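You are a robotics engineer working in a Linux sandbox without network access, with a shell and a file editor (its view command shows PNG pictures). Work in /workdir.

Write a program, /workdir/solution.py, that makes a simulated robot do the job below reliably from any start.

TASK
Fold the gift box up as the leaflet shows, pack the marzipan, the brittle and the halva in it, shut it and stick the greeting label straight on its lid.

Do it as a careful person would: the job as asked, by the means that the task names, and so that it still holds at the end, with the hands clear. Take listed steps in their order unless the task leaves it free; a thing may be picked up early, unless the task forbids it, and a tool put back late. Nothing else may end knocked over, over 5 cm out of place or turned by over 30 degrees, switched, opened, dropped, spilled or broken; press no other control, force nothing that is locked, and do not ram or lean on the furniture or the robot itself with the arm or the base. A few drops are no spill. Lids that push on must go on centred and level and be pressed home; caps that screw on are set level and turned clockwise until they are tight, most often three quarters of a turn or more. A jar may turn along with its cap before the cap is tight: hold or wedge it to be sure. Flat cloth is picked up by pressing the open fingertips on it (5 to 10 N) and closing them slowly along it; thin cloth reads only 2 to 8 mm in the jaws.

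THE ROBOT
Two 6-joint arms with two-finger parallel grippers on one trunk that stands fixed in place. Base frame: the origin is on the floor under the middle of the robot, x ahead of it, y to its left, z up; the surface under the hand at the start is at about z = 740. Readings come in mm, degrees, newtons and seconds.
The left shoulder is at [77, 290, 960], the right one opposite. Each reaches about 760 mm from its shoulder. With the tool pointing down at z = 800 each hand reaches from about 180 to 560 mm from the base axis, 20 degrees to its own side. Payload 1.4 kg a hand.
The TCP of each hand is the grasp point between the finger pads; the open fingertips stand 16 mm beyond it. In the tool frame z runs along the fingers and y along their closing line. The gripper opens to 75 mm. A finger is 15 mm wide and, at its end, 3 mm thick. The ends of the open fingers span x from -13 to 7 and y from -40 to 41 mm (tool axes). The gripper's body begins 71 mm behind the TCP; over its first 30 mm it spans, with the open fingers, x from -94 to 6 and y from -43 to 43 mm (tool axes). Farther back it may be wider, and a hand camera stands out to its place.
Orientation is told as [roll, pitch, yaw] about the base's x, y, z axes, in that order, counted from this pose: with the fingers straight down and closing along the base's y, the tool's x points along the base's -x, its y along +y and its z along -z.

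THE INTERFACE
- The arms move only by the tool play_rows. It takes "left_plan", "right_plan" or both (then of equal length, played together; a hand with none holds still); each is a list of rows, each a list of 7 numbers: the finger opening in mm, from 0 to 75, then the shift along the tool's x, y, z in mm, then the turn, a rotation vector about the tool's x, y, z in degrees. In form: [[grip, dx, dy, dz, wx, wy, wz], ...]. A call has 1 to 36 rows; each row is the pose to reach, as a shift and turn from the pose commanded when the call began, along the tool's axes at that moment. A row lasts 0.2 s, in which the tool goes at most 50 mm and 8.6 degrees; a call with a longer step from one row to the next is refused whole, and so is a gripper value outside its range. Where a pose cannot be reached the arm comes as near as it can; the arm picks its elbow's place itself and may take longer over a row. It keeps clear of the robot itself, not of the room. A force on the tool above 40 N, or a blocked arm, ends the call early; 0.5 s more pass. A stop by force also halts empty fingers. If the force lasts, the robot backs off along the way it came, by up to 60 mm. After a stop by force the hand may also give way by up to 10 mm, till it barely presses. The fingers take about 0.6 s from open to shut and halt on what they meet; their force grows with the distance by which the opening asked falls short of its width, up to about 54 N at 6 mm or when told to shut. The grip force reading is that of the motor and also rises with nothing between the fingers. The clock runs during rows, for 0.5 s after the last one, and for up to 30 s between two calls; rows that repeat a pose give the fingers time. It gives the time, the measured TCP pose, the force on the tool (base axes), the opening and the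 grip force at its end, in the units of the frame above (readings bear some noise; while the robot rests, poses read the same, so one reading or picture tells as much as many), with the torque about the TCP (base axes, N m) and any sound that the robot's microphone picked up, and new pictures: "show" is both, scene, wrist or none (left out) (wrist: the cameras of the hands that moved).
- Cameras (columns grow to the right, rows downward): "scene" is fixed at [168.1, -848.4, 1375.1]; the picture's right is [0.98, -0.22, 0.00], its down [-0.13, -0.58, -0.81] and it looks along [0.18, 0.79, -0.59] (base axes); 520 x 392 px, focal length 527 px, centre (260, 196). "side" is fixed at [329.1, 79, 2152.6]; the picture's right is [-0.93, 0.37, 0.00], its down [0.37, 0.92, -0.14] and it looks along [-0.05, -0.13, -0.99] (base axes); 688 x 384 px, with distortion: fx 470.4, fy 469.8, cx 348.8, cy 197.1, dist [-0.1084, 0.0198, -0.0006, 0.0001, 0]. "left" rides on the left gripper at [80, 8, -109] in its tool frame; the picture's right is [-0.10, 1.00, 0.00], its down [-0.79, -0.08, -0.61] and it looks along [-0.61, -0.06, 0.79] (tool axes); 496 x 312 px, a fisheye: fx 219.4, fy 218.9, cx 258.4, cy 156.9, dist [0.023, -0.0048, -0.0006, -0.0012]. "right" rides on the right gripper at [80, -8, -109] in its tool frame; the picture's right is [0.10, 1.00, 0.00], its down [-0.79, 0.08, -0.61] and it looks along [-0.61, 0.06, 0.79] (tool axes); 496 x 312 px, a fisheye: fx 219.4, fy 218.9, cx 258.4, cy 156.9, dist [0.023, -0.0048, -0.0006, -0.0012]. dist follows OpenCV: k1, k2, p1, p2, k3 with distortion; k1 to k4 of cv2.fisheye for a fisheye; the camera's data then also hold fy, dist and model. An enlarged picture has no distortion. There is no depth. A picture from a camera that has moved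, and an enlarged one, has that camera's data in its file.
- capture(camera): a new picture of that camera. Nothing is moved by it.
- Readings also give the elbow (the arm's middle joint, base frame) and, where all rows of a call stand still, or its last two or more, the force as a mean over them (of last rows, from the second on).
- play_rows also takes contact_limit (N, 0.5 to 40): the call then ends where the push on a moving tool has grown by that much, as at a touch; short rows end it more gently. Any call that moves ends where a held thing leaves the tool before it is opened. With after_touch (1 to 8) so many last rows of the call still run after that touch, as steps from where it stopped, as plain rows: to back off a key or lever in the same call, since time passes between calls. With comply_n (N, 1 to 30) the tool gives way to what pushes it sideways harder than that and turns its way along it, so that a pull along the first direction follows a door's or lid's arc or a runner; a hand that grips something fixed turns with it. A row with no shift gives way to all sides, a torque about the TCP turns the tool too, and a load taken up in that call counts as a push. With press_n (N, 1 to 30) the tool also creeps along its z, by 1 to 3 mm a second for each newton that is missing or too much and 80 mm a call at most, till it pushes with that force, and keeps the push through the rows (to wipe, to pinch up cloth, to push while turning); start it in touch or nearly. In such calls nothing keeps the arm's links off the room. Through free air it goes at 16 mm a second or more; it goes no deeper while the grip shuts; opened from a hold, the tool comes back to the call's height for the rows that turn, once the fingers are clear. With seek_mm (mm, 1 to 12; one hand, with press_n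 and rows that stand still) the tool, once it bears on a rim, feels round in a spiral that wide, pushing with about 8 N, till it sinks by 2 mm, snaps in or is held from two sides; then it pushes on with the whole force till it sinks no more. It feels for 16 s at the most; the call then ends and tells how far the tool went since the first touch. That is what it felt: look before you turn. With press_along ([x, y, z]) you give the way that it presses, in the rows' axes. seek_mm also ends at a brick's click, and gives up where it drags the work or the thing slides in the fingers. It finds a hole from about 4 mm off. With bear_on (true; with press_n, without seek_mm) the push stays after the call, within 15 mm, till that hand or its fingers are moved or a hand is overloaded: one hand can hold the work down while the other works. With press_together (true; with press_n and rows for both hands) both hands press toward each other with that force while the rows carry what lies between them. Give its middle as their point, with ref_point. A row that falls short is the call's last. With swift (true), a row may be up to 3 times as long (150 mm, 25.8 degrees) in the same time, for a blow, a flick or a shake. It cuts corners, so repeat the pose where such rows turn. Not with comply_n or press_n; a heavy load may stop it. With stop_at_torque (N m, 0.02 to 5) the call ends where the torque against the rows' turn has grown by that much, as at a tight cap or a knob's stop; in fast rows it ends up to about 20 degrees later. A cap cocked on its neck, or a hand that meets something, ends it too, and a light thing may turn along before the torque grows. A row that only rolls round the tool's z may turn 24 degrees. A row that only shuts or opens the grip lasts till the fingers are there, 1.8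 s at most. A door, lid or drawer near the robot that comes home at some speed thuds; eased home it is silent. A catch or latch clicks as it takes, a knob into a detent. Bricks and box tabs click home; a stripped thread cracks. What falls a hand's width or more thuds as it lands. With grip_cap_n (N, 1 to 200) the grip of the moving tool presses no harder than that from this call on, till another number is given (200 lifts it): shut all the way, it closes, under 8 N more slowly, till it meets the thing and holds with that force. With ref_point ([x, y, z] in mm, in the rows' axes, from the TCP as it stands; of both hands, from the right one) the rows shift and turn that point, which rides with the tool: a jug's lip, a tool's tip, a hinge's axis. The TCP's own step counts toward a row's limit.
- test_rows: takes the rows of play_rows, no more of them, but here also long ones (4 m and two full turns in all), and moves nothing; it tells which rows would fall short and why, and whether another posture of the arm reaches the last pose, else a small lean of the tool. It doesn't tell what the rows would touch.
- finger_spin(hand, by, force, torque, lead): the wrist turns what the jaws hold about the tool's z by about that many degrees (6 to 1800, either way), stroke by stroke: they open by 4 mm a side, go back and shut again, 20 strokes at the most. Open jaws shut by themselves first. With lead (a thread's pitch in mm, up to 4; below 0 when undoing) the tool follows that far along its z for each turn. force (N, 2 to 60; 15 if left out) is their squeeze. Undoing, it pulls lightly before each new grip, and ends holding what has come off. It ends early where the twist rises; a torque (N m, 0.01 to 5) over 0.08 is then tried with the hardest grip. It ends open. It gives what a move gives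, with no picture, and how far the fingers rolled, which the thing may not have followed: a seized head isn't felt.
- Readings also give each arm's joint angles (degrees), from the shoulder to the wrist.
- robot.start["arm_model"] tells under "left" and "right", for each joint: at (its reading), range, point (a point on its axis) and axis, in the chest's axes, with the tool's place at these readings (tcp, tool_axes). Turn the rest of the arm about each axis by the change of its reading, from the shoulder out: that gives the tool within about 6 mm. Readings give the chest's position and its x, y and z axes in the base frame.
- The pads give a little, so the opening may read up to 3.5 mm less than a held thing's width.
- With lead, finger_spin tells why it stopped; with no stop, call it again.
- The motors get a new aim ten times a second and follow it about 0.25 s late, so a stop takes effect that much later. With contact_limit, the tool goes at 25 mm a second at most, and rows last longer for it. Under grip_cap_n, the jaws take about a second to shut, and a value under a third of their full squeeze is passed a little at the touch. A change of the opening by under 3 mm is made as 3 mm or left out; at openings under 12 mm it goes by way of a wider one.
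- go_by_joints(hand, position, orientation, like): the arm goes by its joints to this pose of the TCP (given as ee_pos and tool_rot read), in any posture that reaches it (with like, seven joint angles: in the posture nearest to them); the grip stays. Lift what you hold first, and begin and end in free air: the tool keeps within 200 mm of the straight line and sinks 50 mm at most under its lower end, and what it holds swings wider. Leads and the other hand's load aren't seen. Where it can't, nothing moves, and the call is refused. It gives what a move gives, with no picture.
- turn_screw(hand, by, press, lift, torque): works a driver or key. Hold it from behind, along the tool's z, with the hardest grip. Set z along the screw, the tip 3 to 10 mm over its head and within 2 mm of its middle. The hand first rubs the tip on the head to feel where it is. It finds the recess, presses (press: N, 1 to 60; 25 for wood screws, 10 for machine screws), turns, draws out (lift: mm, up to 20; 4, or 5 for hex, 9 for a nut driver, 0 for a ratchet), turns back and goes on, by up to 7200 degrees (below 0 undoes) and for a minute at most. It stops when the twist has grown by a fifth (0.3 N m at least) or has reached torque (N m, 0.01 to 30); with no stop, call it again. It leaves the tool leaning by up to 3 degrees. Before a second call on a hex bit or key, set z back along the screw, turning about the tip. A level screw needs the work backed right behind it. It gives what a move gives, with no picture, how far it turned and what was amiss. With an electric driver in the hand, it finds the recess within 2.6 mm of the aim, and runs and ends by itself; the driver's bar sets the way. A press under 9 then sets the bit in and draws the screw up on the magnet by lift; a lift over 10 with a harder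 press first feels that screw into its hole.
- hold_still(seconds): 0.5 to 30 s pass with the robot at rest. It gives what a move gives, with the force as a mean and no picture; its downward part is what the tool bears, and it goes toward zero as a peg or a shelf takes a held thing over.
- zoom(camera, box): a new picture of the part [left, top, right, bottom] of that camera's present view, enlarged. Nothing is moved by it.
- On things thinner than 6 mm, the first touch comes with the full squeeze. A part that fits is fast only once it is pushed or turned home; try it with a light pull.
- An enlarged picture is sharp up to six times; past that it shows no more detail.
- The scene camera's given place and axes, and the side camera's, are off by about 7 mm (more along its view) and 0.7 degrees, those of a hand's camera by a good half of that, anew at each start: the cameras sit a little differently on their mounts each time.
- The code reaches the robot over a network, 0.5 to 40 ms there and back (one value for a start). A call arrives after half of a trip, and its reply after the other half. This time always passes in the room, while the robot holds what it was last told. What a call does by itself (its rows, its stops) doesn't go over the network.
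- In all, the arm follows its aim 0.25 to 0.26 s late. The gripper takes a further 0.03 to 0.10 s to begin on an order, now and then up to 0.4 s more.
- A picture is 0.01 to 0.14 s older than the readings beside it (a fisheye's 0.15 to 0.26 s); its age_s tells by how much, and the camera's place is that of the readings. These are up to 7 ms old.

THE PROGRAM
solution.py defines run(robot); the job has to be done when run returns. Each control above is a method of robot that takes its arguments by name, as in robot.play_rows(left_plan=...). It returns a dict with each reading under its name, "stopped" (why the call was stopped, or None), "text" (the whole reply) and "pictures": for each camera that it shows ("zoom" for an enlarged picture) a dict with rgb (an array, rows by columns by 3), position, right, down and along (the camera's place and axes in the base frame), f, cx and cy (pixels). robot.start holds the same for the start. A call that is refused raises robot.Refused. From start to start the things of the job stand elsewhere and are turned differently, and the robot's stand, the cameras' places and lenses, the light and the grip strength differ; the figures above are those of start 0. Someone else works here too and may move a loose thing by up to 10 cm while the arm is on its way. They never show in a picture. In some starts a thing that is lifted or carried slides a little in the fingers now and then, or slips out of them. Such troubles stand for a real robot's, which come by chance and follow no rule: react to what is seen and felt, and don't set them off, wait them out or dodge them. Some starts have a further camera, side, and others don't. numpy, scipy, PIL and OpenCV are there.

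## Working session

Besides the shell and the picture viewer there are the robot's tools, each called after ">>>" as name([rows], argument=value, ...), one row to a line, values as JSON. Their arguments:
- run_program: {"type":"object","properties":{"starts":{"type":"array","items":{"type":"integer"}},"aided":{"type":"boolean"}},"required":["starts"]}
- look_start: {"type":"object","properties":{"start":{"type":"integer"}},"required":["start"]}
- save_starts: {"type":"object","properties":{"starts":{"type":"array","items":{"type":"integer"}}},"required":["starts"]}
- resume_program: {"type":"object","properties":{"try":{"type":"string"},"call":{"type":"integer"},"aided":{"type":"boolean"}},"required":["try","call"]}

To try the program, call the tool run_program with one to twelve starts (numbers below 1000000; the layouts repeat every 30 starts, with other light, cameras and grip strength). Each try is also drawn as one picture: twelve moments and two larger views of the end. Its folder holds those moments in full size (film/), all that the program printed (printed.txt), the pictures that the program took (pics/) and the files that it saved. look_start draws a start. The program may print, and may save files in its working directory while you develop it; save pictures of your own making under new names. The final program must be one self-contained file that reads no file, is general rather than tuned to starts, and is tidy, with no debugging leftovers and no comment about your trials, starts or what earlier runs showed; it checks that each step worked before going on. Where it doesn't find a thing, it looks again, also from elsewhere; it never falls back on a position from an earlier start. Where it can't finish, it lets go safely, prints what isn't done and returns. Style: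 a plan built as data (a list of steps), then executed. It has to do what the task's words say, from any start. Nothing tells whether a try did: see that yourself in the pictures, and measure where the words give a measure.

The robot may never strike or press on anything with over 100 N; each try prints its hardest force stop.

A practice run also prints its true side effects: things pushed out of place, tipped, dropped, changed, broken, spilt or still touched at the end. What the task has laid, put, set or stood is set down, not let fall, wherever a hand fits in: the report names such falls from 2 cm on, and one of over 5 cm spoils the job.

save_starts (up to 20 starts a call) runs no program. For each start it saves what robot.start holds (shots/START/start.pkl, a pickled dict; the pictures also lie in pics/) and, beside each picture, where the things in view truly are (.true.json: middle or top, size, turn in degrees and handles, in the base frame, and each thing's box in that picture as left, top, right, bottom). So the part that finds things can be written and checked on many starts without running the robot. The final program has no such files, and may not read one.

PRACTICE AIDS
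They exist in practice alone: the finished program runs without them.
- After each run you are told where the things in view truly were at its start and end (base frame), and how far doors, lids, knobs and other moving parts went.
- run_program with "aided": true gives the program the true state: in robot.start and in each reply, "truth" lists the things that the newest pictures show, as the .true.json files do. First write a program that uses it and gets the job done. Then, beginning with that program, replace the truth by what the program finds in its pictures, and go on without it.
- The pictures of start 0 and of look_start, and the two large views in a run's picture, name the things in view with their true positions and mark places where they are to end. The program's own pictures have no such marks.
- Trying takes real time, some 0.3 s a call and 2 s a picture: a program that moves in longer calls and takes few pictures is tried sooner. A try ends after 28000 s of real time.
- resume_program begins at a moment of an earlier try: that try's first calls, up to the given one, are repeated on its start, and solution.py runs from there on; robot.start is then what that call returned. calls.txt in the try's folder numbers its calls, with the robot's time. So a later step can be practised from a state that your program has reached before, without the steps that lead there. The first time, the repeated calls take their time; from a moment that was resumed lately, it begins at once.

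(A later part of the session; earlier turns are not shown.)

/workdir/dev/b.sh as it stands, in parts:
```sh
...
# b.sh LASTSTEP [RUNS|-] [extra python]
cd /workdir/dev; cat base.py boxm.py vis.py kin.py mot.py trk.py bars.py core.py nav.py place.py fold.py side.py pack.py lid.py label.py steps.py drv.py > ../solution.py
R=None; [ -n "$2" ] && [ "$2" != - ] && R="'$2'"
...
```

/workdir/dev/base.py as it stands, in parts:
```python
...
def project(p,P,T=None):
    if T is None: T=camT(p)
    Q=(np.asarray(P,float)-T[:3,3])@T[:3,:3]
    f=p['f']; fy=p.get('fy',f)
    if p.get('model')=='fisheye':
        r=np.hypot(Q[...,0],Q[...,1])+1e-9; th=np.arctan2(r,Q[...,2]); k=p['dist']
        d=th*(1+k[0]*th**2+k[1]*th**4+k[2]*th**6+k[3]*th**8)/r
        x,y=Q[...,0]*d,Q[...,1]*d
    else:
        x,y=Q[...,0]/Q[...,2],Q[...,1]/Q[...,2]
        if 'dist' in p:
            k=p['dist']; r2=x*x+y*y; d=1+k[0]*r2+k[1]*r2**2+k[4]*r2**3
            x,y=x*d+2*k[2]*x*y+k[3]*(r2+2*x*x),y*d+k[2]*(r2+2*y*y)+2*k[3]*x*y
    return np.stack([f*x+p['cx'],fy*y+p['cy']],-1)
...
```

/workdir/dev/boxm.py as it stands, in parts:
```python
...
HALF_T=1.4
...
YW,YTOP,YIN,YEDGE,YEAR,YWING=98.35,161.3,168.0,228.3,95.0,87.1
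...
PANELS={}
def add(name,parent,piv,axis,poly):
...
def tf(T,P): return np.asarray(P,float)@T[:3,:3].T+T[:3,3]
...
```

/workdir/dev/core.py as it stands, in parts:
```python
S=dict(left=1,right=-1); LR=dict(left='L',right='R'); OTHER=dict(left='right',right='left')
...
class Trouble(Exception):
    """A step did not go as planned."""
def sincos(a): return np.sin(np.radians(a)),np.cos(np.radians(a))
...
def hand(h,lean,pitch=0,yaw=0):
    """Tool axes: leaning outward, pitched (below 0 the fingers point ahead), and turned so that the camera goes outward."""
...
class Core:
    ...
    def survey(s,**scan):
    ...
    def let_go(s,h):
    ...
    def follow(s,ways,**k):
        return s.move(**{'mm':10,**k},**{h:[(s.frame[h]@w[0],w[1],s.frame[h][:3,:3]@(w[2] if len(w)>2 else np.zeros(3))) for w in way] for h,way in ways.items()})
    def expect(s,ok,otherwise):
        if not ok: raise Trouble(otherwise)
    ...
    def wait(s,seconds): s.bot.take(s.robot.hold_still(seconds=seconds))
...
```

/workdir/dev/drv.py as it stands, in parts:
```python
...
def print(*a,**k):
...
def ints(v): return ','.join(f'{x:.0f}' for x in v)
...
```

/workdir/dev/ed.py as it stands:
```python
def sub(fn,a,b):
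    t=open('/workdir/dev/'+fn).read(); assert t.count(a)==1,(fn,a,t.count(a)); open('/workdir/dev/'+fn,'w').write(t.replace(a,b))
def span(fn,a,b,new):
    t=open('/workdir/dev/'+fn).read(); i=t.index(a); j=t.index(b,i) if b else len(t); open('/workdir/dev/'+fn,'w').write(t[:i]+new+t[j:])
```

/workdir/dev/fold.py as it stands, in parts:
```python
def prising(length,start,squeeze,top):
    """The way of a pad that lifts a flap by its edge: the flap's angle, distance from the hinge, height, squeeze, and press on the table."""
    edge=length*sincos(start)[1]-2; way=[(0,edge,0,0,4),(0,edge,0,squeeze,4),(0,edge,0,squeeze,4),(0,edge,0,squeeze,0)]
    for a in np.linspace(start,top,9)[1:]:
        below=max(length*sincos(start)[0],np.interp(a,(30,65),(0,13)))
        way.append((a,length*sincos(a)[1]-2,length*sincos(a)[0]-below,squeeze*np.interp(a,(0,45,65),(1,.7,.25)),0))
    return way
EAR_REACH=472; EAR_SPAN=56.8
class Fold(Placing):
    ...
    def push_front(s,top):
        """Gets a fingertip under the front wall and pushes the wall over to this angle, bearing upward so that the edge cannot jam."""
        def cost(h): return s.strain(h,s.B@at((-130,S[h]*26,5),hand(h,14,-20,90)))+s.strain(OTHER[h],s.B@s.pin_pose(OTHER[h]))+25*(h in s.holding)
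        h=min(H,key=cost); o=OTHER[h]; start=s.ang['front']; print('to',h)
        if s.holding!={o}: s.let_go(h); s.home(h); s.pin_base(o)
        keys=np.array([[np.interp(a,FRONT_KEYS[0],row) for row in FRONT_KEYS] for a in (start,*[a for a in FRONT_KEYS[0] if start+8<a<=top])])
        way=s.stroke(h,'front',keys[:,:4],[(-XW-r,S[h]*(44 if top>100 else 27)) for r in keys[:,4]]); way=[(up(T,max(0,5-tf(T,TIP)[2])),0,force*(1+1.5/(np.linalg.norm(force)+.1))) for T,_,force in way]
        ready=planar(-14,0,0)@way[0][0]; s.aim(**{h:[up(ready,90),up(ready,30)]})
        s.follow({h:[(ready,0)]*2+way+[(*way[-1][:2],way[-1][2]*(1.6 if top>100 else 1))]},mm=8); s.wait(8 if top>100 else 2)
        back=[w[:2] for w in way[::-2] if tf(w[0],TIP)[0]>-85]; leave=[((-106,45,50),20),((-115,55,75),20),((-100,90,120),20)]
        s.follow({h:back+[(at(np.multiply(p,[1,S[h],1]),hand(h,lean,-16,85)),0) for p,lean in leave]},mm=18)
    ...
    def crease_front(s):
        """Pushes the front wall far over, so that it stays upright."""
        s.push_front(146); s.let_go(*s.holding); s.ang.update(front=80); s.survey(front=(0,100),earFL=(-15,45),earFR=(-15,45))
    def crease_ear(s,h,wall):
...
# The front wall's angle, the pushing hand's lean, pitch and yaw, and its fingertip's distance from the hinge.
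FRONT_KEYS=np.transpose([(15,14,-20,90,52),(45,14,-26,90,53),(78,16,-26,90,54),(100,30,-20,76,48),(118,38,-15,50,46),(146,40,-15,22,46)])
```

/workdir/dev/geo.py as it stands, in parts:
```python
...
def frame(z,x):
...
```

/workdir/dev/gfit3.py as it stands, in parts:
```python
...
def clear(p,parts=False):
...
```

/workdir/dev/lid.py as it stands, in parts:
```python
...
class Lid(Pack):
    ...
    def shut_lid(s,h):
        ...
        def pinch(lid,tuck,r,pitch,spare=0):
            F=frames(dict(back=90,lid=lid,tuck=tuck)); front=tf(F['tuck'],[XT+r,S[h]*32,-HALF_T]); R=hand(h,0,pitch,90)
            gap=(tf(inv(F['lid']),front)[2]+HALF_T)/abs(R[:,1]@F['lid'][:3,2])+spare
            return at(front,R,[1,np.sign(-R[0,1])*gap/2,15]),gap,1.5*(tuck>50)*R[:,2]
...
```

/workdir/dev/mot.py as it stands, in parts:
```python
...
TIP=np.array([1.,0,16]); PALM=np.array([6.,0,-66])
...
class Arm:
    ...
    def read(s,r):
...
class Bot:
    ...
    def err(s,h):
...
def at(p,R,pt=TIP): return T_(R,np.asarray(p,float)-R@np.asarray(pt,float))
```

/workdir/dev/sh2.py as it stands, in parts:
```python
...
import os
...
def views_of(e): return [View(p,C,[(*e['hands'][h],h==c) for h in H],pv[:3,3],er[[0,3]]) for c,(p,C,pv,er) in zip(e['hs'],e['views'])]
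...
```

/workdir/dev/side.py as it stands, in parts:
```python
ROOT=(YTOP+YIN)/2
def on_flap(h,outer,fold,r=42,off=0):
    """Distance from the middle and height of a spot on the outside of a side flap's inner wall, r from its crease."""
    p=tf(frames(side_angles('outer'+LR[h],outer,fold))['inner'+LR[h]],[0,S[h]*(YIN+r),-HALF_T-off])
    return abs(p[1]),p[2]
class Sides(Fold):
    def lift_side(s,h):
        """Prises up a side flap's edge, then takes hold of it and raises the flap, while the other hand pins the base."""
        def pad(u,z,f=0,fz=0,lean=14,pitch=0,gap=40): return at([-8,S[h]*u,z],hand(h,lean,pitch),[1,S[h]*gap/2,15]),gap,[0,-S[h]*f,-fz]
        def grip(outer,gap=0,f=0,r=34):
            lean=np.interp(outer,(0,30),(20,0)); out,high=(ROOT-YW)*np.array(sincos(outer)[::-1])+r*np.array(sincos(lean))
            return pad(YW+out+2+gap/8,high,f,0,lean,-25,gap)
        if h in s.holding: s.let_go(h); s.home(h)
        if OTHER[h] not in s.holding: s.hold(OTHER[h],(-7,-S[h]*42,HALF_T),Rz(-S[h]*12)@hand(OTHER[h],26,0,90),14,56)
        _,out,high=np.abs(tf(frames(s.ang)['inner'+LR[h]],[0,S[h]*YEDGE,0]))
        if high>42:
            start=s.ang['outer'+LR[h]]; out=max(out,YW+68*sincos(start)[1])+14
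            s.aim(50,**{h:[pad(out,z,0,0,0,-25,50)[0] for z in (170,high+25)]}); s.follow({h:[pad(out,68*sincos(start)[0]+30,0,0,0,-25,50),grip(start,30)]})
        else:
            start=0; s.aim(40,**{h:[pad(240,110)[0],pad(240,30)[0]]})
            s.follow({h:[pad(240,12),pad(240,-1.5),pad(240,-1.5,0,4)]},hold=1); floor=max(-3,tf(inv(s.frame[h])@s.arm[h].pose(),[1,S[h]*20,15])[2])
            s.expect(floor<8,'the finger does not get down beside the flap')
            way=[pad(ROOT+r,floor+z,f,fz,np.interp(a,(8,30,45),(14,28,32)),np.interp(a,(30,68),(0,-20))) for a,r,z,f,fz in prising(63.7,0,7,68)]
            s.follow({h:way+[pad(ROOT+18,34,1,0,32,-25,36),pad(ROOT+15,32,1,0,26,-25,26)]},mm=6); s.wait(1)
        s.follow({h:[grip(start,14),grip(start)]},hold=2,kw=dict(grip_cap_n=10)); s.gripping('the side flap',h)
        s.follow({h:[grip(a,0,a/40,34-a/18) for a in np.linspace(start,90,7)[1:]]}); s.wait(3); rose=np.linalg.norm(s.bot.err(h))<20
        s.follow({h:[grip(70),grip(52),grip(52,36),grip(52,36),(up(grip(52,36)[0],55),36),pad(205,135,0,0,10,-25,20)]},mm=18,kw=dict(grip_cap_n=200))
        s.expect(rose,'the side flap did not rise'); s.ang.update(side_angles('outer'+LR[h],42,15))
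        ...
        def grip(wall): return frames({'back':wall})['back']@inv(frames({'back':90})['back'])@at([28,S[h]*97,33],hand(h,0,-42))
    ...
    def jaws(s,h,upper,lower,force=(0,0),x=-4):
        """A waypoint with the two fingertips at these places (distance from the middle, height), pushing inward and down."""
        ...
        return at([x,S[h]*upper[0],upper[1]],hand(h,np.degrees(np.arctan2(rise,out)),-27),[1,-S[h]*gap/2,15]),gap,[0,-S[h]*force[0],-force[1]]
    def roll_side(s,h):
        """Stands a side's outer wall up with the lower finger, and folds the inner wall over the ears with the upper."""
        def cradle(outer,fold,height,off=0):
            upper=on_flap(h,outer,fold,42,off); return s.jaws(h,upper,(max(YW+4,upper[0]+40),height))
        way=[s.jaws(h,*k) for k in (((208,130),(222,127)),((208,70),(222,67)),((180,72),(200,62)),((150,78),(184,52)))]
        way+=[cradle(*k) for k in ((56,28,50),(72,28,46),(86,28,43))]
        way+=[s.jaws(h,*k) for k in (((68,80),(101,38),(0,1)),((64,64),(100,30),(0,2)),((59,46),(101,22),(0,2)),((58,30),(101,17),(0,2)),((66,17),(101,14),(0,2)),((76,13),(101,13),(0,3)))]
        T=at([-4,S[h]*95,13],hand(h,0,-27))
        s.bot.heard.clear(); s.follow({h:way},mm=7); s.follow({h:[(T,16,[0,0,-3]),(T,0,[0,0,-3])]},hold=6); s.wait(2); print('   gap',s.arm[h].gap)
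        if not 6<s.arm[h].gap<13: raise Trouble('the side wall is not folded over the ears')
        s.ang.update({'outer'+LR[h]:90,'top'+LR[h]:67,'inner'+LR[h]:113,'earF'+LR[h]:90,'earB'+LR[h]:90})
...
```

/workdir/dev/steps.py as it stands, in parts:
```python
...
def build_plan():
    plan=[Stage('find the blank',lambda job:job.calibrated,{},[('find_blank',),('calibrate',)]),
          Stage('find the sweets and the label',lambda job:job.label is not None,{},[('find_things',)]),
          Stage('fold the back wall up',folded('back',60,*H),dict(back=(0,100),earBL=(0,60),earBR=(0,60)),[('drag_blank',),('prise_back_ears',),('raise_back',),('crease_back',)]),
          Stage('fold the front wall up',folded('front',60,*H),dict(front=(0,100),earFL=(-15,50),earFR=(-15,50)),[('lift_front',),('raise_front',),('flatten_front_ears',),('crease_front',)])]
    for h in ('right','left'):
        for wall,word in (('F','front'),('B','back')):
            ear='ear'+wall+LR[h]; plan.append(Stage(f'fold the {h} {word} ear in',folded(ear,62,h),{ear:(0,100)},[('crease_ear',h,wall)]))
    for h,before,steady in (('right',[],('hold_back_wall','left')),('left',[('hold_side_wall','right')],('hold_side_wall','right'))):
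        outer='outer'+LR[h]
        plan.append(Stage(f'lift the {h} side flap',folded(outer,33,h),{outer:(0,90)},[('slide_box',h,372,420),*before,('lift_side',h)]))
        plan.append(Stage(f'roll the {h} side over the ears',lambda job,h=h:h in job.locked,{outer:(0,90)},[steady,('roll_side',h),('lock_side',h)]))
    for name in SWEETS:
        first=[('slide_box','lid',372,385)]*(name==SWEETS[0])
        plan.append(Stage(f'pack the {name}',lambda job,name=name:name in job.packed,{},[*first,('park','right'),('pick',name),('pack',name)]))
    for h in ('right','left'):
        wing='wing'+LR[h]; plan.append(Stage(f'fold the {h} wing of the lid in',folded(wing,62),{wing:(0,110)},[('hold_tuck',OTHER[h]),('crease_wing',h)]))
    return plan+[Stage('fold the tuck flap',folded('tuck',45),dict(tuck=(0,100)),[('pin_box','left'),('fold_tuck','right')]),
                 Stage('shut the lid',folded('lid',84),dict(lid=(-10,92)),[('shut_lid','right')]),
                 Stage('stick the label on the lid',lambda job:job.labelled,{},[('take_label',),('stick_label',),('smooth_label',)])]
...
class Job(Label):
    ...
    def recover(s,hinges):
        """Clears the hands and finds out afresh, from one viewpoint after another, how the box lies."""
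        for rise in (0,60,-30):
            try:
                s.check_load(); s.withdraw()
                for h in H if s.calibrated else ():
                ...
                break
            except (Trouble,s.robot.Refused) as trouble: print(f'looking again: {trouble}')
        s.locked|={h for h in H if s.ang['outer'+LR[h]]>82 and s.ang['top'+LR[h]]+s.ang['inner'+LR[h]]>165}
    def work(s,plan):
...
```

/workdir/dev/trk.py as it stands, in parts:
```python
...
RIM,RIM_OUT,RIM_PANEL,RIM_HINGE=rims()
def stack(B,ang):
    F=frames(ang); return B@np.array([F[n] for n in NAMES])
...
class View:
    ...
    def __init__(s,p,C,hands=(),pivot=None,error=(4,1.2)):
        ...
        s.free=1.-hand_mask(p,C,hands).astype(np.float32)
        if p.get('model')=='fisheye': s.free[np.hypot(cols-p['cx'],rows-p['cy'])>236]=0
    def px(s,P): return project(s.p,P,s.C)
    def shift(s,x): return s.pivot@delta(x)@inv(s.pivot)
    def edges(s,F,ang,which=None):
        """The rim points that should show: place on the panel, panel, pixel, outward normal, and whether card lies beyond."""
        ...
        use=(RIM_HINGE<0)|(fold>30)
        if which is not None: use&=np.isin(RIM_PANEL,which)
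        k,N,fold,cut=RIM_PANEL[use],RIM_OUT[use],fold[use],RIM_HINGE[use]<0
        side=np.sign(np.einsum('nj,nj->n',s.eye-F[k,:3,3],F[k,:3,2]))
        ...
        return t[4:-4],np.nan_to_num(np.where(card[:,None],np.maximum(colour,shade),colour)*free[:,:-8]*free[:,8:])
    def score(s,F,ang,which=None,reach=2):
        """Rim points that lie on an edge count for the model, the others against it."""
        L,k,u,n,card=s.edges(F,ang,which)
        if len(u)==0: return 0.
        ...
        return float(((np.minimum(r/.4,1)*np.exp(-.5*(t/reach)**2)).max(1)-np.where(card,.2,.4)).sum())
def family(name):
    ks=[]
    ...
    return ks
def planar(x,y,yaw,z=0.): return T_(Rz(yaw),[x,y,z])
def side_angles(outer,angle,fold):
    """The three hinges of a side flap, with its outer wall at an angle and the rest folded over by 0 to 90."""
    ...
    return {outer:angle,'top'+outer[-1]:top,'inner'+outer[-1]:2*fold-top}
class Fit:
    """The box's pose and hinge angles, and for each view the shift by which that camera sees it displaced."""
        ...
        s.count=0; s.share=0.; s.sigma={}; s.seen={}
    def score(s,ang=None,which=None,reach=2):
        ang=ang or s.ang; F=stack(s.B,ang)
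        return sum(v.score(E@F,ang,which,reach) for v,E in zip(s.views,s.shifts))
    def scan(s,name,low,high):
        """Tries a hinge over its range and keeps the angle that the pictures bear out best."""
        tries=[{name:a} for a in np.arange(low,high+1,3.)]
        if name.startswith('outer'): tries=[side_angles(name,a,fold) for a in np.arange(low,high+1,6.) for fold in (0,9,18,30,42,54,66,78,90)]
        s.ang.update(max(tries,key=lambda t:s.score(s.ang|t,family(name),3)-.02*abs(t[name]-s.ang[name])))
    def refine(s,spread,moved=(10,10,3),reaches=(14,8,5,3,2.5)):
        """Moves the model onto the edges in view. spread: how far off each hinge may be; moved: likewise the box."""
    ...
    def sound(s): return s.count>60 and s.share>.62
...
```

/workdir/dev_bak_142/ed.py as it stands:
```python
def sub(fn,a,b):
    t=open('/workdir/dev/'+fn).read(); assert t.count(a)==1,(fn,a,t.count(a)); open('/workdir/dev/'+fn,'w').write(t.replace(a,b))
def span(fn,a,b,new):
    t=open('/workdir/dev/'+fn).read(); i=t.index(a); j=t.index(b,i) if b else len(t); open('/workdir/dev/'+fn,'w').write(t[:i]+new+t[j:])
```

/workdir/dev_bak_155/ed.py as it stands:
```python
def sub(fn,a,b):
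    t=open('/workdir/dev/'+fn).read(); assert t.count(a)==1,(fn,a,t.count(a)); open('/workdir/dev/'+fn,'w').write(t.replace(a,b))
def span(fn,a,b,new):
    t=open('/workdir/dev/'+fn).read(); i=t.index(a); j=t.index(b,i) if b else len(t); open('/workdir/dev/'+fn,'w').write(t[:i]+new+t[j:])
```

>>> resume_program(try="155_start5", call=103, aided=true)

```text
start 5: the program ran to its end; ended at 263 s after 59 calls; force stops 0; side effects: none; picture: runs/163_start5/film.png
truly, at the start (base frame, mm): gift box middle [242.0, -21.0, 741.0], turned -92.0 degrees; marzipan middle [218.0, 426.0, 757.0], turned -143.0 degrees; gift box inside top [246.0, -21.0, 743.0], turned -92.0 degrees; brittle middle [271.0, 364.0, 756.0], turned -139.0 degrees; halva middle [324.0, 302.0, 757.0], turned -135.0 degrees; greeting label middle [380.0, -342.0, 815.0], turned -79.0 degrees; gift box back wall middle [336.0, -24.0, 741.0], turned to -0.0 degrees (shut 90.0, open 0.0); gift box right outer wall middle [239.0, -151.0, 741.0], turned to 0.0 degrees (shut 90.0, open 0.0); gift box front wall middle [150.0, -18.0, 741.0], turned to 0.0 degrees (shut 90.0, open 0.0); gift box right back ear middle [330.0, -146.0, 741.0], turned to 0.0 degrees (shut 90.0, open 0.0); gift box left outer wall middle [246.0, 109.0, 741.0], turned to 0.0 degrees (shut 90.0, open 0.0); gift box right wall top middle [238.0, -186.0, 741.0], turned to 0.0 degrees (shut 90.0, open 0.0); gift box left back ear middle [338.0, 99.0, 741.0], turned to 0.0 degrees (shut 90.0, open 0.0); gift box right front ear middle [147.0, -141.0, 741.0], turned to -0.0 degrees (shut 90.0, open 0.0); sweets board middle [271.0, 364.0, 744.0], turned -139.0 degrees; gift box lid middle [427.0, -27.0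, 741.0], turned to -0.0 degrees (shut 90.0, open 0.0)
truly, at the end (base frame, mm): gift box middle [400.0, -14.0, 741.0], turned -98.0 degrees; marzipan middle [218.0, 426.0, 757.0], turned -143.0 degrees; gift box inside top [403.0, -15.0, 743.0], turned -98.0 degrees; brittle middle [271.0, 364.0, 756.0], turned -139.0 degrees; halva middle [324.0, 302.0, 757.0], turned -135.0 degrees; greeting label middle [380.0, -342.0, 815.0], turned -79.0 degrees; gift box left lid wing middle [505.0, 83.0, 862.0], turned to -1.1 degrees (shut 90.0, open 0.0); gift box right lid wing middle [475.0, -136.0, 862.0], turned to -1.2 degrees (shut 90.0, open 0.0); gift box right front ear middle [319.0, -127.0, 772.0], turned to -3.6 degrees (shut 90.0, open 0.0); gift box left front ear middle [348.0, 116.0, 771.0], turned to -13.4 degrees (shut 90.0, open 0.0); gift box left back ear middle [479.0, 98.0, 772.0], turned to 11.6 degrees (shut 90.0, open 0.0); gift box right back ear middle [448.0, -144.0, 772.0], turned to 6.4 degrees (shut 90.0, open 0.0); gift box left wall top middle [422.0, 149.0, 742.0], turned to 0.4 degrees (shut 90.0, open 0.0); gift box right wall top middle [377.0, -178.0, 742.0], turned to 0.9 degrees (shut 90.0, open 0.0); gift box left inner wall middle [427.0, 183.0, 742.0], turned to 0.2 degrees (shut 90.0, open 0.0); gift box right inner wall middle [372.0, -212.0, 743.0], turned to 0.9 degrees (shut 90.0, open 0.0)
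truly, parts that move: gift box back wall turns from 90 (shut) to 0 (open) degrees: -0 at the start, -0 to 76.6 on the way, 76.5 at the end; gift box right outer wall turns from 90 (shut) to 0 (open) degrees: 0 at the start, -1.2 to 0 on the way, 0 at the end; gift box front wall turns from 90 (shut) to 0 (open) degrees: 0 at the start, 0 to 147.2 on the way, 87.8 at the end; gift box right back ear turns from 90 (shut) to 0 (open) degrees: 0 at the start, 0 to 6.4 on the way, 6.4 at the end; gift box left outer wall turns from 90 (shut) to 0 (open) degrees: 0 at the start, 0 to 0.4 on the way, 0 at the end; gift box right wall top turns from 90 (shut) to 0 (open) degrees: 0 at the start, 0 to 0.9 on the way, 0.9 at the end; gift box left back ear turns from 90 (shut) to 0 (open) degrees: 0 at the start, 0 to 11.6 on the way, 11.6 at the end; gift box right front ear turns from 90 (shut) to 0 (open) degrees: -0 at the start, -29.8 to 6.2 on the way, -3.6 at the end
END 10crease_front 162 []
```

```bash
cd /workdir; cut -c1-170 runs/163_start5/log.txt
```

```text
to right
    399,-14,0  earFL=1.0 earFR=5.7 front=111.6 outerL=0.2 outerR=-0.7 -41,-43,47 ang 114 e 7,-0,2 F -3,1,5
    399,-14,0  earFL=1.0 earFR=4.9 front=117.5 outerL=0.4 outerR=-1.2 -36,-43,44 ang 120 e 6,1,2 F -7,-1,4
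    399,-14,0  earFL=0.9 earFR=1.4 front=121.8 outerL=0.3 outerR=0.0 -34,-42,40 ang 125 e 1,2,3 F -10,-2,8
    399,-14,0  earFL=0.8 earFR=1.2 front=123.9 outerL=0.2 outerR=-0.0 -33,-40,38 ang 127 e -5,4,7 F -10,-5,12
    399,-14,0  earFL=0.8 earFR=1.2 front=124.0 outerL=0.2 outerR=-0.0 -35,-38,35 ang 127 e -10,7,8 F -13,-3,16
    399,-14,0  earFL=0.8 earFR=1.1 front=124.0 outerL=0.2 outerR=0.0 -35,-38,35 ang 127 e -12,8,11 F -13,-6,17
    399,-14,0  earFL=0.4 earFR=0.5 front=129.7 outerL=0.0 outerR=-0.0 -31,-38,32 ang 134 e -10,7,11 F -11,-6,18
    399,-14,0  earFL=-2.6 earFR=-2.4 front=136.0 outerL=0.0 outerR=0.0 -26,-40,27 ang 143 e -4,5,6 F -8,-4,14
    399,-14,0  earFL=-18.5 earFR=-20.1 front=143.9 outerL=0.0 outerR=0.0 -21,-40,22 ang 152 e 1,4,1 F -6,-1,13
    399,-14,0  earFL=-25.7 earFR=-27.4 front=145.9 outerL=0.0 outerR=0.0 -20,-40,20 ang 155 e 1,4,-1 F -3,4,7
    399,-14,0  earFL=-27.9 earFR=-28.4 front=146.8 outerL=0.0 outerR=0.0 -20,-41,18 ang 156 e 1,3,-3 F -2,8,8
    400,-14,0  earFL=-28.5 earFR=-29.8 front=147.2 outerL=0.0 outerR=0.0 -19,-42,18 ang 157 e 2,2,-3 F -4,8,8
    400,-14,0  earFL=-17.8 earFR=-17.0 front=141.1 outerL=0.0 -98,-87,121 ang 73 e 2,3,1 F -1,0,-3
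10 crease_front @ 162 400,-14,-8,0 FRONT=88 BACK=76 earBL=12 earBR=6 earFL=-13
```

```bash
cd /workdir; python3 - <<'E'
exec(open('/workdir/dev/ed.py').read())
span('fold.py','def prising(','EAR_REACH=','')
span('side.py',"            way=[pad(ROOT+r,floor+z","        s.follow({h:[grip(start,14)","""            way=[pad(YEDGE-2,floor,f,fz) for f,fz in ((0,4),(7,4),(7,4),(7,0))]
            for a,f,lean,pitch in ((8,7,14,0),(16,6,14,0),(25,6,16,0),(34,5,19,0),(43,4,23,-5),(52,3,28,-10),(60,2,32,-15),(66,2,34,-20)):
                way.append(pad(ROOT-2+(YEDGE-ROOT)*sincos(a)[1],floor+(YEDGE-ROOT)*sincos(a)[0]-1,f,0,lean,pitch))
            s.follow({h:way+[pad(ROOT+20,45,1,0,34,-23),pad(ROOT+17,34,1,0,32,-25,36),pad(ROOT+15,32,1,0,26,-25,26)]},mm=6); s.wait(1)
""")
# roll path shared, controlled retreat
span('side.py','    def roll_side(s,h):',None,'''    def rolling(s,h):
        """The way on which the lower finger stands a side's outer wall up and the upper one folds the inner wall over the ears."""
        def cradle(outer,height):
            upper=on_flap(h,outer,28); return s.jaws(h,upper,(max(YW+4,upper[0]+40),height))
        way=[s.jaws(h,*k) for k in (((208,130),(222,127)),((208,70),(222,67)),((180,72),(200,62)),((150,78),(184,52)))]
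        way+=[cradle(56,50),cradle(72,46),cradle(86,43)]
        return way+[s.jaws(h,*k) for k in (((68,80),(101,38),(0,1)),((64,64),(100,30),(0,2)),((59,46),(101,22),(0,2)),((58,30),(101,17),(0,2)),((66,17),(101,14),(0,2)),((76,13),(101,13),(0,3)))]
    def unroll(s,h,why):
        """Lets a side that is not locked spring open gently, and reports the trouble."""
        s.follow({h:[w[:2] for w in s.rolling(h)[:0:-1]]+[s.jaws(h,(215,80),(235,77)),s.jaws(h,(215,135),(235,132))]},mm=12); raise Trouble(why)
    def roll_side(s,h):
        """Rolls a side over the ears and pinches it."""
        T=at([-4,S[h]*95,13],hand(h,0,-27)); s.bot.heard.clear()
        s.follow({h:s.rolling(h)},mm=7); s.follow({h:[(T,16,[0,0,-3]),(T,0,[0,0,-3])]},hold=6); s.wait(2); print('   gap',s.arm[h].gap)
        if not 6<s.arm[h].gap<13: s.unroll(h,'the side wall is not folded over the ears')
        s.ang.update({'outer'+LR[h]:90,'top'+LR[h]:67,'inner'+LR[h]:113,'earF'+LR[h]:90,'earB'+LR[h]:90})
    def lock_side(s,h):
        """Tilts the hand along the rolled wall and presses on its top with the palm till the tabs click. A light pinch keeps them over their slots."""
        def astride(x,z,pitch=-43,gap=18,down=0): return at([x,S[h]*95,z],hand(h,0,pitch)),gap,[down/4,0,-down]
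        s.follow({h:[astride(-4,13,-27),astride(-2,24,-30),astride(10,30,-38),astride(24,30),astride(24,30)]})
        for pinch in (5,3,8):
            s.follow({h:[astride(22,24),astride(22,24,gap=0)]},hold=4,kw=dict(grip_cap_n=pinch)); s.arm[h].bearing=PALM
            for force in range(8,36,5):
                if 'click' in s.bot.heard or s.bot.r[h+'_wrist_force'][2]>27: break
                s.follow({h:[astride(22,14,gap=0,down=force)]},hold=2); print('   press',force,ints(s.bot.r[h+'_wrist_force']),ints(s.bot.err(h)),s.bot.r[h+'_grip_force'])
            s.follow({h:[astride(22,16,gap=0),astride(22,16),astride(22,16),astride(22,26)]},kw=dict(grip_cap_n=200)); s.arm[h].bearing=TIP
            if 'click' in s.bot.heard: break
        else: s.follow({h:[astride(10,30,-38),astride(-2,24,-30)]}); s.unroll(h,'the tabs did not click')
        s.locked.add(h); s.ang.update({'top'+LR[h]:82,'inner'+LR[h]:98,'front':88,'back':88})
        s.follow({h:[astride(22,28,gap=30),astride(5,55,-36,30),astride(-10,110,-27,30)]},mm=15); s.let_go(OTHER[h]); s.survey()
''')
sub('side.py',"def on_flap(h,outer,fold,r=42,off=0):","def on_flap(h,outer,fold,r=42):")
sub('side.py',"-HALF_T-off])","-HALF_T])")
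sub('steps.py',"s.locked|={h for h in H if s.ang['outer'+LR[h]]>82 and","s.locked|={h for h in H if 'click' in s.bot.heard and s.ang['outer'+LR[h]]>82 and")
# deeper, insisting front crease
sub('fold.py',"(146,40,-15,22,46)])","(146,40,-15,22,46),(160,40,-15,22,46)])")
sub('fold.py',"for a in (start,*[a for a in FRONT_KEYS[0] if start+8<a<=top])])","for a in (start,*[a for a in FRONT_KEYS[0] if start+8<a<top-3],top)])")
sub('fold.py',"s.follow({h:[(ready,0)]*2+way+[(*way[-1][:2],way[-1][2]*(1.6 if top>100 else 1))]},mm=8); s.wait(8 if top>100 else 2)","s.follow({h:[(ready,0)]*2+way},mm=8,hold=2)\n        if top>100: s.insist(h,*way[-1])\n        s.wait(10 if top>100 else 2)")
sub('fold.py',"""        s.push_front(146); s.let_go(*s.holding); s.ang.update(front=80); s.survey(front=(0,100),earFL=(-15,45),earFR=(-15,45))""","""        for top in (153,159):
            s.push_front(top); s.ang.update(front=85,earFL=-8,earFR=-8); s.survey(front=(0,100),earFL=(-33,45),earFR=(-33,45))
            if s.ang['front']>84: break
        s.let_go(*s.holding); s.survey(earFL=(-33,45),earFR=(-33,45))""")
sub('core.py',"    def expect(s,ok,otherwise):","""    def insist(s,h,T,gap,force,most=22):
        \"\"\"Pushes ever harder along a waypoint's force, till the fingertips have got there.\"\"\"
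        along=force/np.linalg.norm(force)
        for push in np.arange(np.linalg.norm(force)+3,most,3):
            s.follow({h:[(T,gap,along*push)]},hold=3); print('   insist',round(push),ints(s.bot.err(h)),ints(s.bot.r[h+'_wrist_force']))
            if s.frame[h][:3,:3]@along@s.bot.err(h)>-2: return
    def expect(s,ok,otherwise):""")
sub('steps.py',"earFL=(-15,50),earFR=(-15,50)","earFL=(-33,50),earFR=(-33,50)")
# area term in scans
sub('base.py',"th=np.arctan2(r,Q[...,2]);","th=np.minimum(np.arctan2(r,Q[...,2]),1.5);")
sub('trk.py',"def family(name):","""    def cover(s,F):
        \"\"\"How much green the model covers in the picture, less what else it covers.\"\"\"
        mask=np.zeros(s.evidence.shape,np.uint8)
        for panel,outline in zip(F,OUTLINES): cv2.fillPoly(mask,[(s.px(tf(panel,outline))*4).astype(np.int32)],1,cv2.LINE_8,3)
        return float(s.evidence[mask>0].sum())
def family(name):""")
sub('trk.py',"        if p.get('model')=='fisheye': s.free[np.hypot(cols-p['cx'],rows-p['cy'])>236]=0\n","        if p.get('model')=='fisheye': s.free[np.hypot(cols-p['cx'],rows-p['cy'])>236]=0\n        s.evidence=cv2.resize(np.clip(s.green/.2,-1,1)*s.free,None,fx=.5,fy=.5,interpolation=cv2.INTER_AREA)\n")
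sub('trk.py',"def stack(B,ang):","OUTLINES=[np.vstack([np.linspace([*a,0],[*b,0],int(np.linalg.norm(b-a)/25)+1,False) for a,b in zip(p['poly'],np.roll(p['poly'],-1,0))]) for p in PANELS.values()]\ndef stack(B,ang):")
sub('trk.py',"        s.ang.update(max(tries,key=lambda t:s.score(s.ang|t,family(name),3)-.02*abs(t[name]-s.ang[name])))","""        def merit(t): return s.score(s.ang|t,family(name),3)+AREA*sum(v.cover(stack(E@s.B,s.ang|t)) for v,E in zip(s.views,s.shifts))-.02*abs(t[name]-s.ang[name])
        s.ang.update(max(tries,key=merit))""")
sub('trk.py',"class Fit:","AREA=.03\nclass Fit:")
E
cat dev/lib.py | head -20; cat dev/fchk.py
```

```text
import sys,glob
for f in ('base','boxm','vis','kin','mot','trk','bars'): exec(open(f'/workdir/dev/{f}.py').read())
exec(open('/workdir/dev/ortho.py').read().split('from base import *')[1])
def shot(i):
    d=pickle.load(open(f'/workdir/shots/{i}/start.pkl','rb')); T={}
    for f in glob.glob(f'/workdir/shots/{i}/pics/*.true.json'):
        for t in json.load(open(f))['things']: T[t['name']]=t
    return d,T
def boxT(T):
    b=T['gift box']; return T_(Rz(b['yaw']+90),np.array(b['centre'])+[0,0,.4])
def save(fn,a): cv2.imwrite('/workdir/v/'+fn,np.ascontiguousarray(a[:,:,::-1]))
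def tile(ims,n):
    h=max(i.shape[0] for i in ims); w=max(i.shape[1] for i in ims)
    ims=[np.pad(i,((0,h-i.shape[0]),(0,w-i.shape[1]),(0,0))) for i in ims]
    while len(ims)%n: ims.append(0*ims[0])
    return np.vstack([np.hstack(ims[k:k+n]) for k in range(0,len(ims),n)])
def lastrun():
    import os
    return sorted(glob.glob('/workdir/runs/*'))[-1]
def loadrec(run):
"""feeder clearance of the right hand in dry trails: python3 dev/fchk.py 0,4 [steps]"""
exec(open('/workdir/dev/geo.py').read())
import json
for i in sys.argv[1].split(','):
    L=[t for f in glob.glob(f'/workdir/shots/{i}/pics/*.true.json') for t in json.load(open(f))['things'] if t['name']=='greeting label'][0]
    label=planar(*L['centre'][:2],L['yaw']+90,815); out={}; q=None
    for step,h,B,T,g,ang,E,n,_ in pickle.load(open(f'/workdir/runs/dry{i}_/trail.pkl','rb')):
        if h!='right' or step[:4] in('take','star') or T[1,3]>label[1,3]+330 or T[2,3]>900: continue
        if len(sys.argv)>2 and not step.startswith(tuple(sys.argv[2:])): continue
        q=reach(h,T,q)[0]
        for k,P in parts(h,T,g,q).items():
            for t,l,w in ((label@planar(40,0,0),120,118),(label,85,60)):
                Q=tf(inv(t),P); d=np.c_[np.abs(Q[:,:2])-[l/2,w/2],Q[:,2]]; v=(np.linalg.norm(np.maximum(d,0),axis=1)+np.minimum(d.max(1),0)).min()
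                if v<out.get(step,(14,))[0]: out[step]=(v,k,tf(inv(B)@T,TIP).round().astype(int).tolist(),(inv(B)@T)[:3,2].round(2).tolist())
    print(i,np.round(tf(inv(B),label[:3,3])),*[f'\n   {s} {v[0]:.0f} {v[1]} {v[2]} {v[3]}' for s,v in out.items()])
```

```bash
cd /workdir; cat > dev/scanchk.py <<'E'
import sys
exec(open('/workdir/dev/sh2.py').read().split("if __name__")[0])
from collections import defaultdict
RANGES=dict(outerL=(0,90),outerR=(0,90),front=(0,100),back=(0,100),earFL=(-33,100),earBR=(0,100),wingL=(0,110),wingR=(0,110),tuck=(0,100),lid=(-10,92))
W=(0,.01,.03,.1); bad=defaultdict(lambda:np.zeros(len(W)+1,int))
for run in sys.argv[1].split(','):
  for d in sorted(glob.glob(f'/workdir/runs/{run}*')):
    log=pickle.load(open(d+'/log.pkl','rb'))[0]
    for i,e in enumerate(log):
        if len(e['hs'])<2 or min(e['hands'][h][0][2,3] for h in H)<900 or len(e['true'])<4: continue
        if not 'recover' in e['step'] and i%3: continue
        vs=views_of(e); ang={**e['ang'],**e['true']}; f=Fit(vs,e['B'],ang).refine({},(5,5,2),(8,5,3,2.5))
        if not f.sound(): continue
        for n,(lo,hi) in RANGES.items():
            if n not in e['true'] or (n[:3] in('win','tuc','lid') and ang['outerL']<80): continue
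            if n[:5]=='outer' and min(ang['earFR'],ang['earBR'])<60: continue
            tries=[{n:a} for a in np.arange(lo,hi+1,3.)]
            if n[:5]=='outer': tries=[side_angles(n,a,fold) for a in np.arange(lo,hi+1,6.) for fold in (0,9,18,30,42,54,66,78,90)]
            sc=np.array([(f.score(ang|t,family(n),3),sum(v.cover(stack(E@f.B,ang|t)) for v,E in zip(vs,f.shifts))) for t in tries])
            got=[tries[np.argmax(sc@[1,w])][n] for w in W]; err=np.abs(np.array(got)-ang[n])>12; bad[n]+=np.r_[err,1]
            if err[1:].any(): print(d[-11:],i,e['step'],n,round(ang[n]),got)
for n,v in bad.items(): print(n,v)
E
time OMP_NUM_THREADS=1 python3 dev/scanchk.py 155,112_start3
```

```text
/155_start1 37 23recover outerR 0 [np.float64(84.0), np.float64(84.0), np.float64(6.0), np.float64(6.0)]
155_start17 15 10crease_front earFL -4 [np.float64(45.0), np.float64(45.0), np.float64(45.0), np.float64(0.0)]
155_start17 34 20recover earBR 90 [np.float64(39.0), np.float64(39.0), np.float64(39.0), np.float64(99.0)]
/155_start3 30 15slide_box outerL 0 [np.float64(84.0), np.float64(84.0), np.float64(0.0), np.float64(0.0)]
/155_start3 39 20slide_box earBR 90 [np.float64(36.0), np.float64(36.0), np.float64(36.0), np.float64(99.0)]
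/155_start4 37 19recover outerR 44 [np.float64(84.0), np.float64(84.0), np.float64(84.0), np.float64(84.0)]
/155_start5 30 16recover outerR 0 [np.float64(84.0), np.float64(84.0), np.float64(0.0), np.float64(0.0)]
/155_start5 48 29recover earBR 76 [np.float64(93.0), np.float64(93.0), np.float64(93.0), np.float64(93.0)]
/112_start3 27 13slide_box outerR 0 [np.float64(84.0), np.float64(84.0), np.float64(0.0), np.float64(0.0)]
/112_start3 38 21recover tuck 0 [np.float64(36.0), np.float64(36.0), np.float64(36.0), np.float64(36.0)]
/112_start3 42 25slide_box tuck 0 [np.float64(33.0), np.float64(33.0), np.float64(33.0), np.float64(33.0)]
/112_start3 46 31recover tuck 0 [np.float64(33.0), np.float64(33.0), np.float64(33.0), np.float64(0.0)]
/112_start3 60 46shut_lid lid 5 [np.float64(92.0), np.float64(92.0), np.float64(5.0), np.float64(5.0)]
earFL [ 1  1  1  0 35]
earBR [ 3  3  3  1 24]
outerR [ 5  4  1  1 19]
outerL [1 1 0 0 9]
wingL [0 0 0 0 5]
wingR [0 0 0 0 5]
tuck [3 3 3 2 4]
lid [1 1 0 0 1]
real	0m45.685s
user	0m45.184s
sys	0m0.272s
```

```bash
cd /workdir; W=496 N=2 python3 dev/sh2.py 155_start4 37; cp v/a.png v/b.png; W=496 N=2 python3 dev/sh2.py 112_start3 42; python3 -c "
import cv2,numpy as np
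cv2.imwrite('v/a.png',np.vstack([cv2.imread('v/b.png'),cv2.imread('v/a.png')]))"
```

```text
(no output)
```

View /workdir/v/a.png

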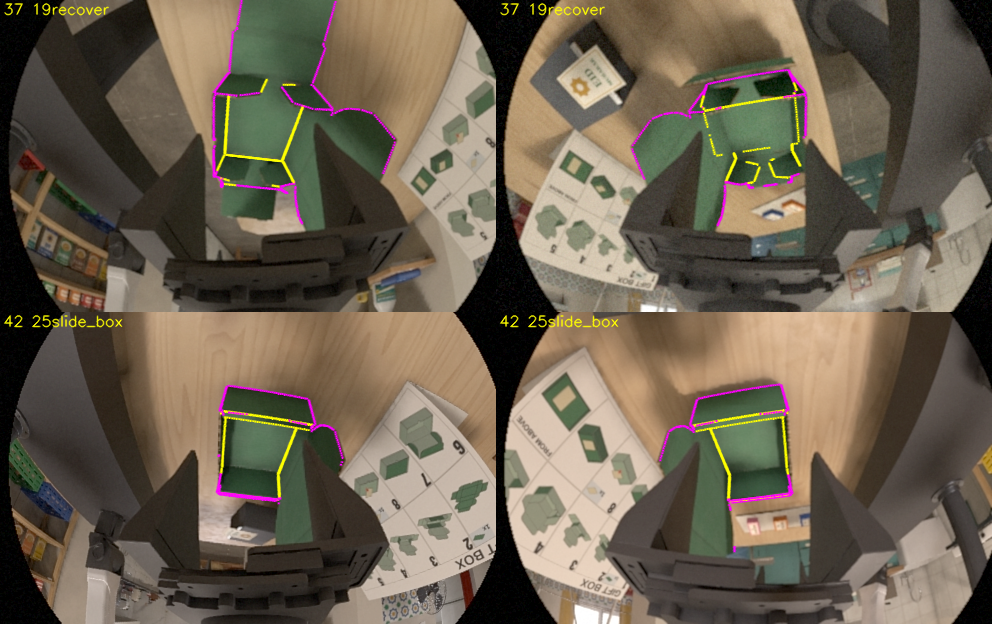

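```bash
cd /workdir; python3 - <<'E'
exec(open('/workdir/dev/ed.py').read())
span('trk.py',"        if name.startswith('outer'): tries","    def refine(s","""        if name.startswith('outer'): tries=[side_angles(name,a,fold) for a in np.arange(low,high+1,6.) for fold in (0,4,8,12,17,23,30,42,54,66,78,90)]
        def merit(tried):
            F=stack(s.B,s.ang|tried)
            return sum(v.score(E@F,s.ang|tried,3)+.1*v.cover(E@F) for v,E in zip(s.views,s.shifts))-.06*abs(tried[name]-s.ang[name])
        s.ang.update(max(tries,key=merit))
""")
sub('trk.py',"AREA=.03\n","")
span('trk.py',"    def score(s,ang=None","    def scan(s","    def score(s): return sum(v.score(E@stack(s.B,s.ang),s.ang) for v,E in zip(s.views,s.shifts))\n")
sub('trk.py',"def score(s,F,ang,which=None,reach=2):","def score(s,F,ang,reach=2):")
sub('trk.py',"s.edges(F,ang,which)","s.edges(F,ang)")
sub('trk.py',"def edges(s,F,ang,which=None):","def edges(s,F,ang):")
sub('trk.py',"        if which is not None: use&=np.isin(RIM_PANEL,which)\n","")
span('trk.py',"def family(name):","def planar(","")
sub('scanchk.py',"(0,9,18,30,42,54,66,78,90)","(0,4,8,12,17,23,30,42,54,66,78,90)")
sub('scanchk.py',"f.score(ang|t,family(n),3)","sum(v.score(E@stack(f.B,ang|t),ang|t,3) for v,E in zip(vs,f.shifts))")
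sub('scanchk.py',"W=(0,.01,.03,.1)","W=(0,.03,.1,.3)")
sub('scanchk.py',"if err[1:].any(): print(d[-11:],i,e['step'],n,round(ang[n]),got)","if err[2]: print(d[-11:],i,e['step'],n,round(ang[n]),np.array(got),round((sc@[1,.1]).max()-max(m for m,t in zip(sc@[1,.1],tries) if abs(t[n]-ang[n])<7),1))")
E
grep -n "family\|\.score(\|\.edges(" dev/{core,bars,nav,place,fold,side,pack,lid,label,steps,drv,lib}.py | cut -c1-160; time OMP_NUM_THREADS=1 python3 dev/scanchk.py 155,112_start3
```

```text
dev/lib.py:34:    img=cv2.resize((255*(v.p['rgb']/255.)**.7).astype(np.uint8),None,fx=z,fy=z); L,k,u,n,card=v.edges(stack(B,ang),ang)
155_start17 0 3drag_blank earFL 0 [-33. -33. -33.  -9.] 7.2
155_start17 34 20recover earBR 90 [36. 36. 36. 99.] 4.7
/155_start3 39 20slide_box earBR 90 [36. 36. 36. 99.] 4.7
/155_start4 0 3drag_blank earFL 0 [-33. -33. -33. -33.] 11.5
/155_start5 48 29recover earBR 76 [90. 90. 90. 72.] 0.5
/112_start3 0 3drag_blank earFL 0 [-33. -33. -33. -33.] 11.0
/112_start3 38 21recover tuck 0 [36. 36. 36. 36.] 8.8
/112_start3 42 25slide_box tuck 0 [33. 33. 33. 33.] 8.4
/112_start3 46 31recover wingL 0 [36. 36. 36.  3.] 0.5
/112_start3 46 31recover tuck 0 [33. 33. 33. 33.] 6.8
earFL [ 4  4  3  2 35]
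earBR [ 4  4  3  0 24]
outerR [ 3  0  0  0 19]
outerL [1 0 0 0 9]
wingL [3 3 1 0 5]
wingR [0 0 0 0 5]
tuck [3 3 3 3 4]
lid [0 0 0 0 1]
real	2m6.957s
user	2m6.738s
sys	0m0.160s
```

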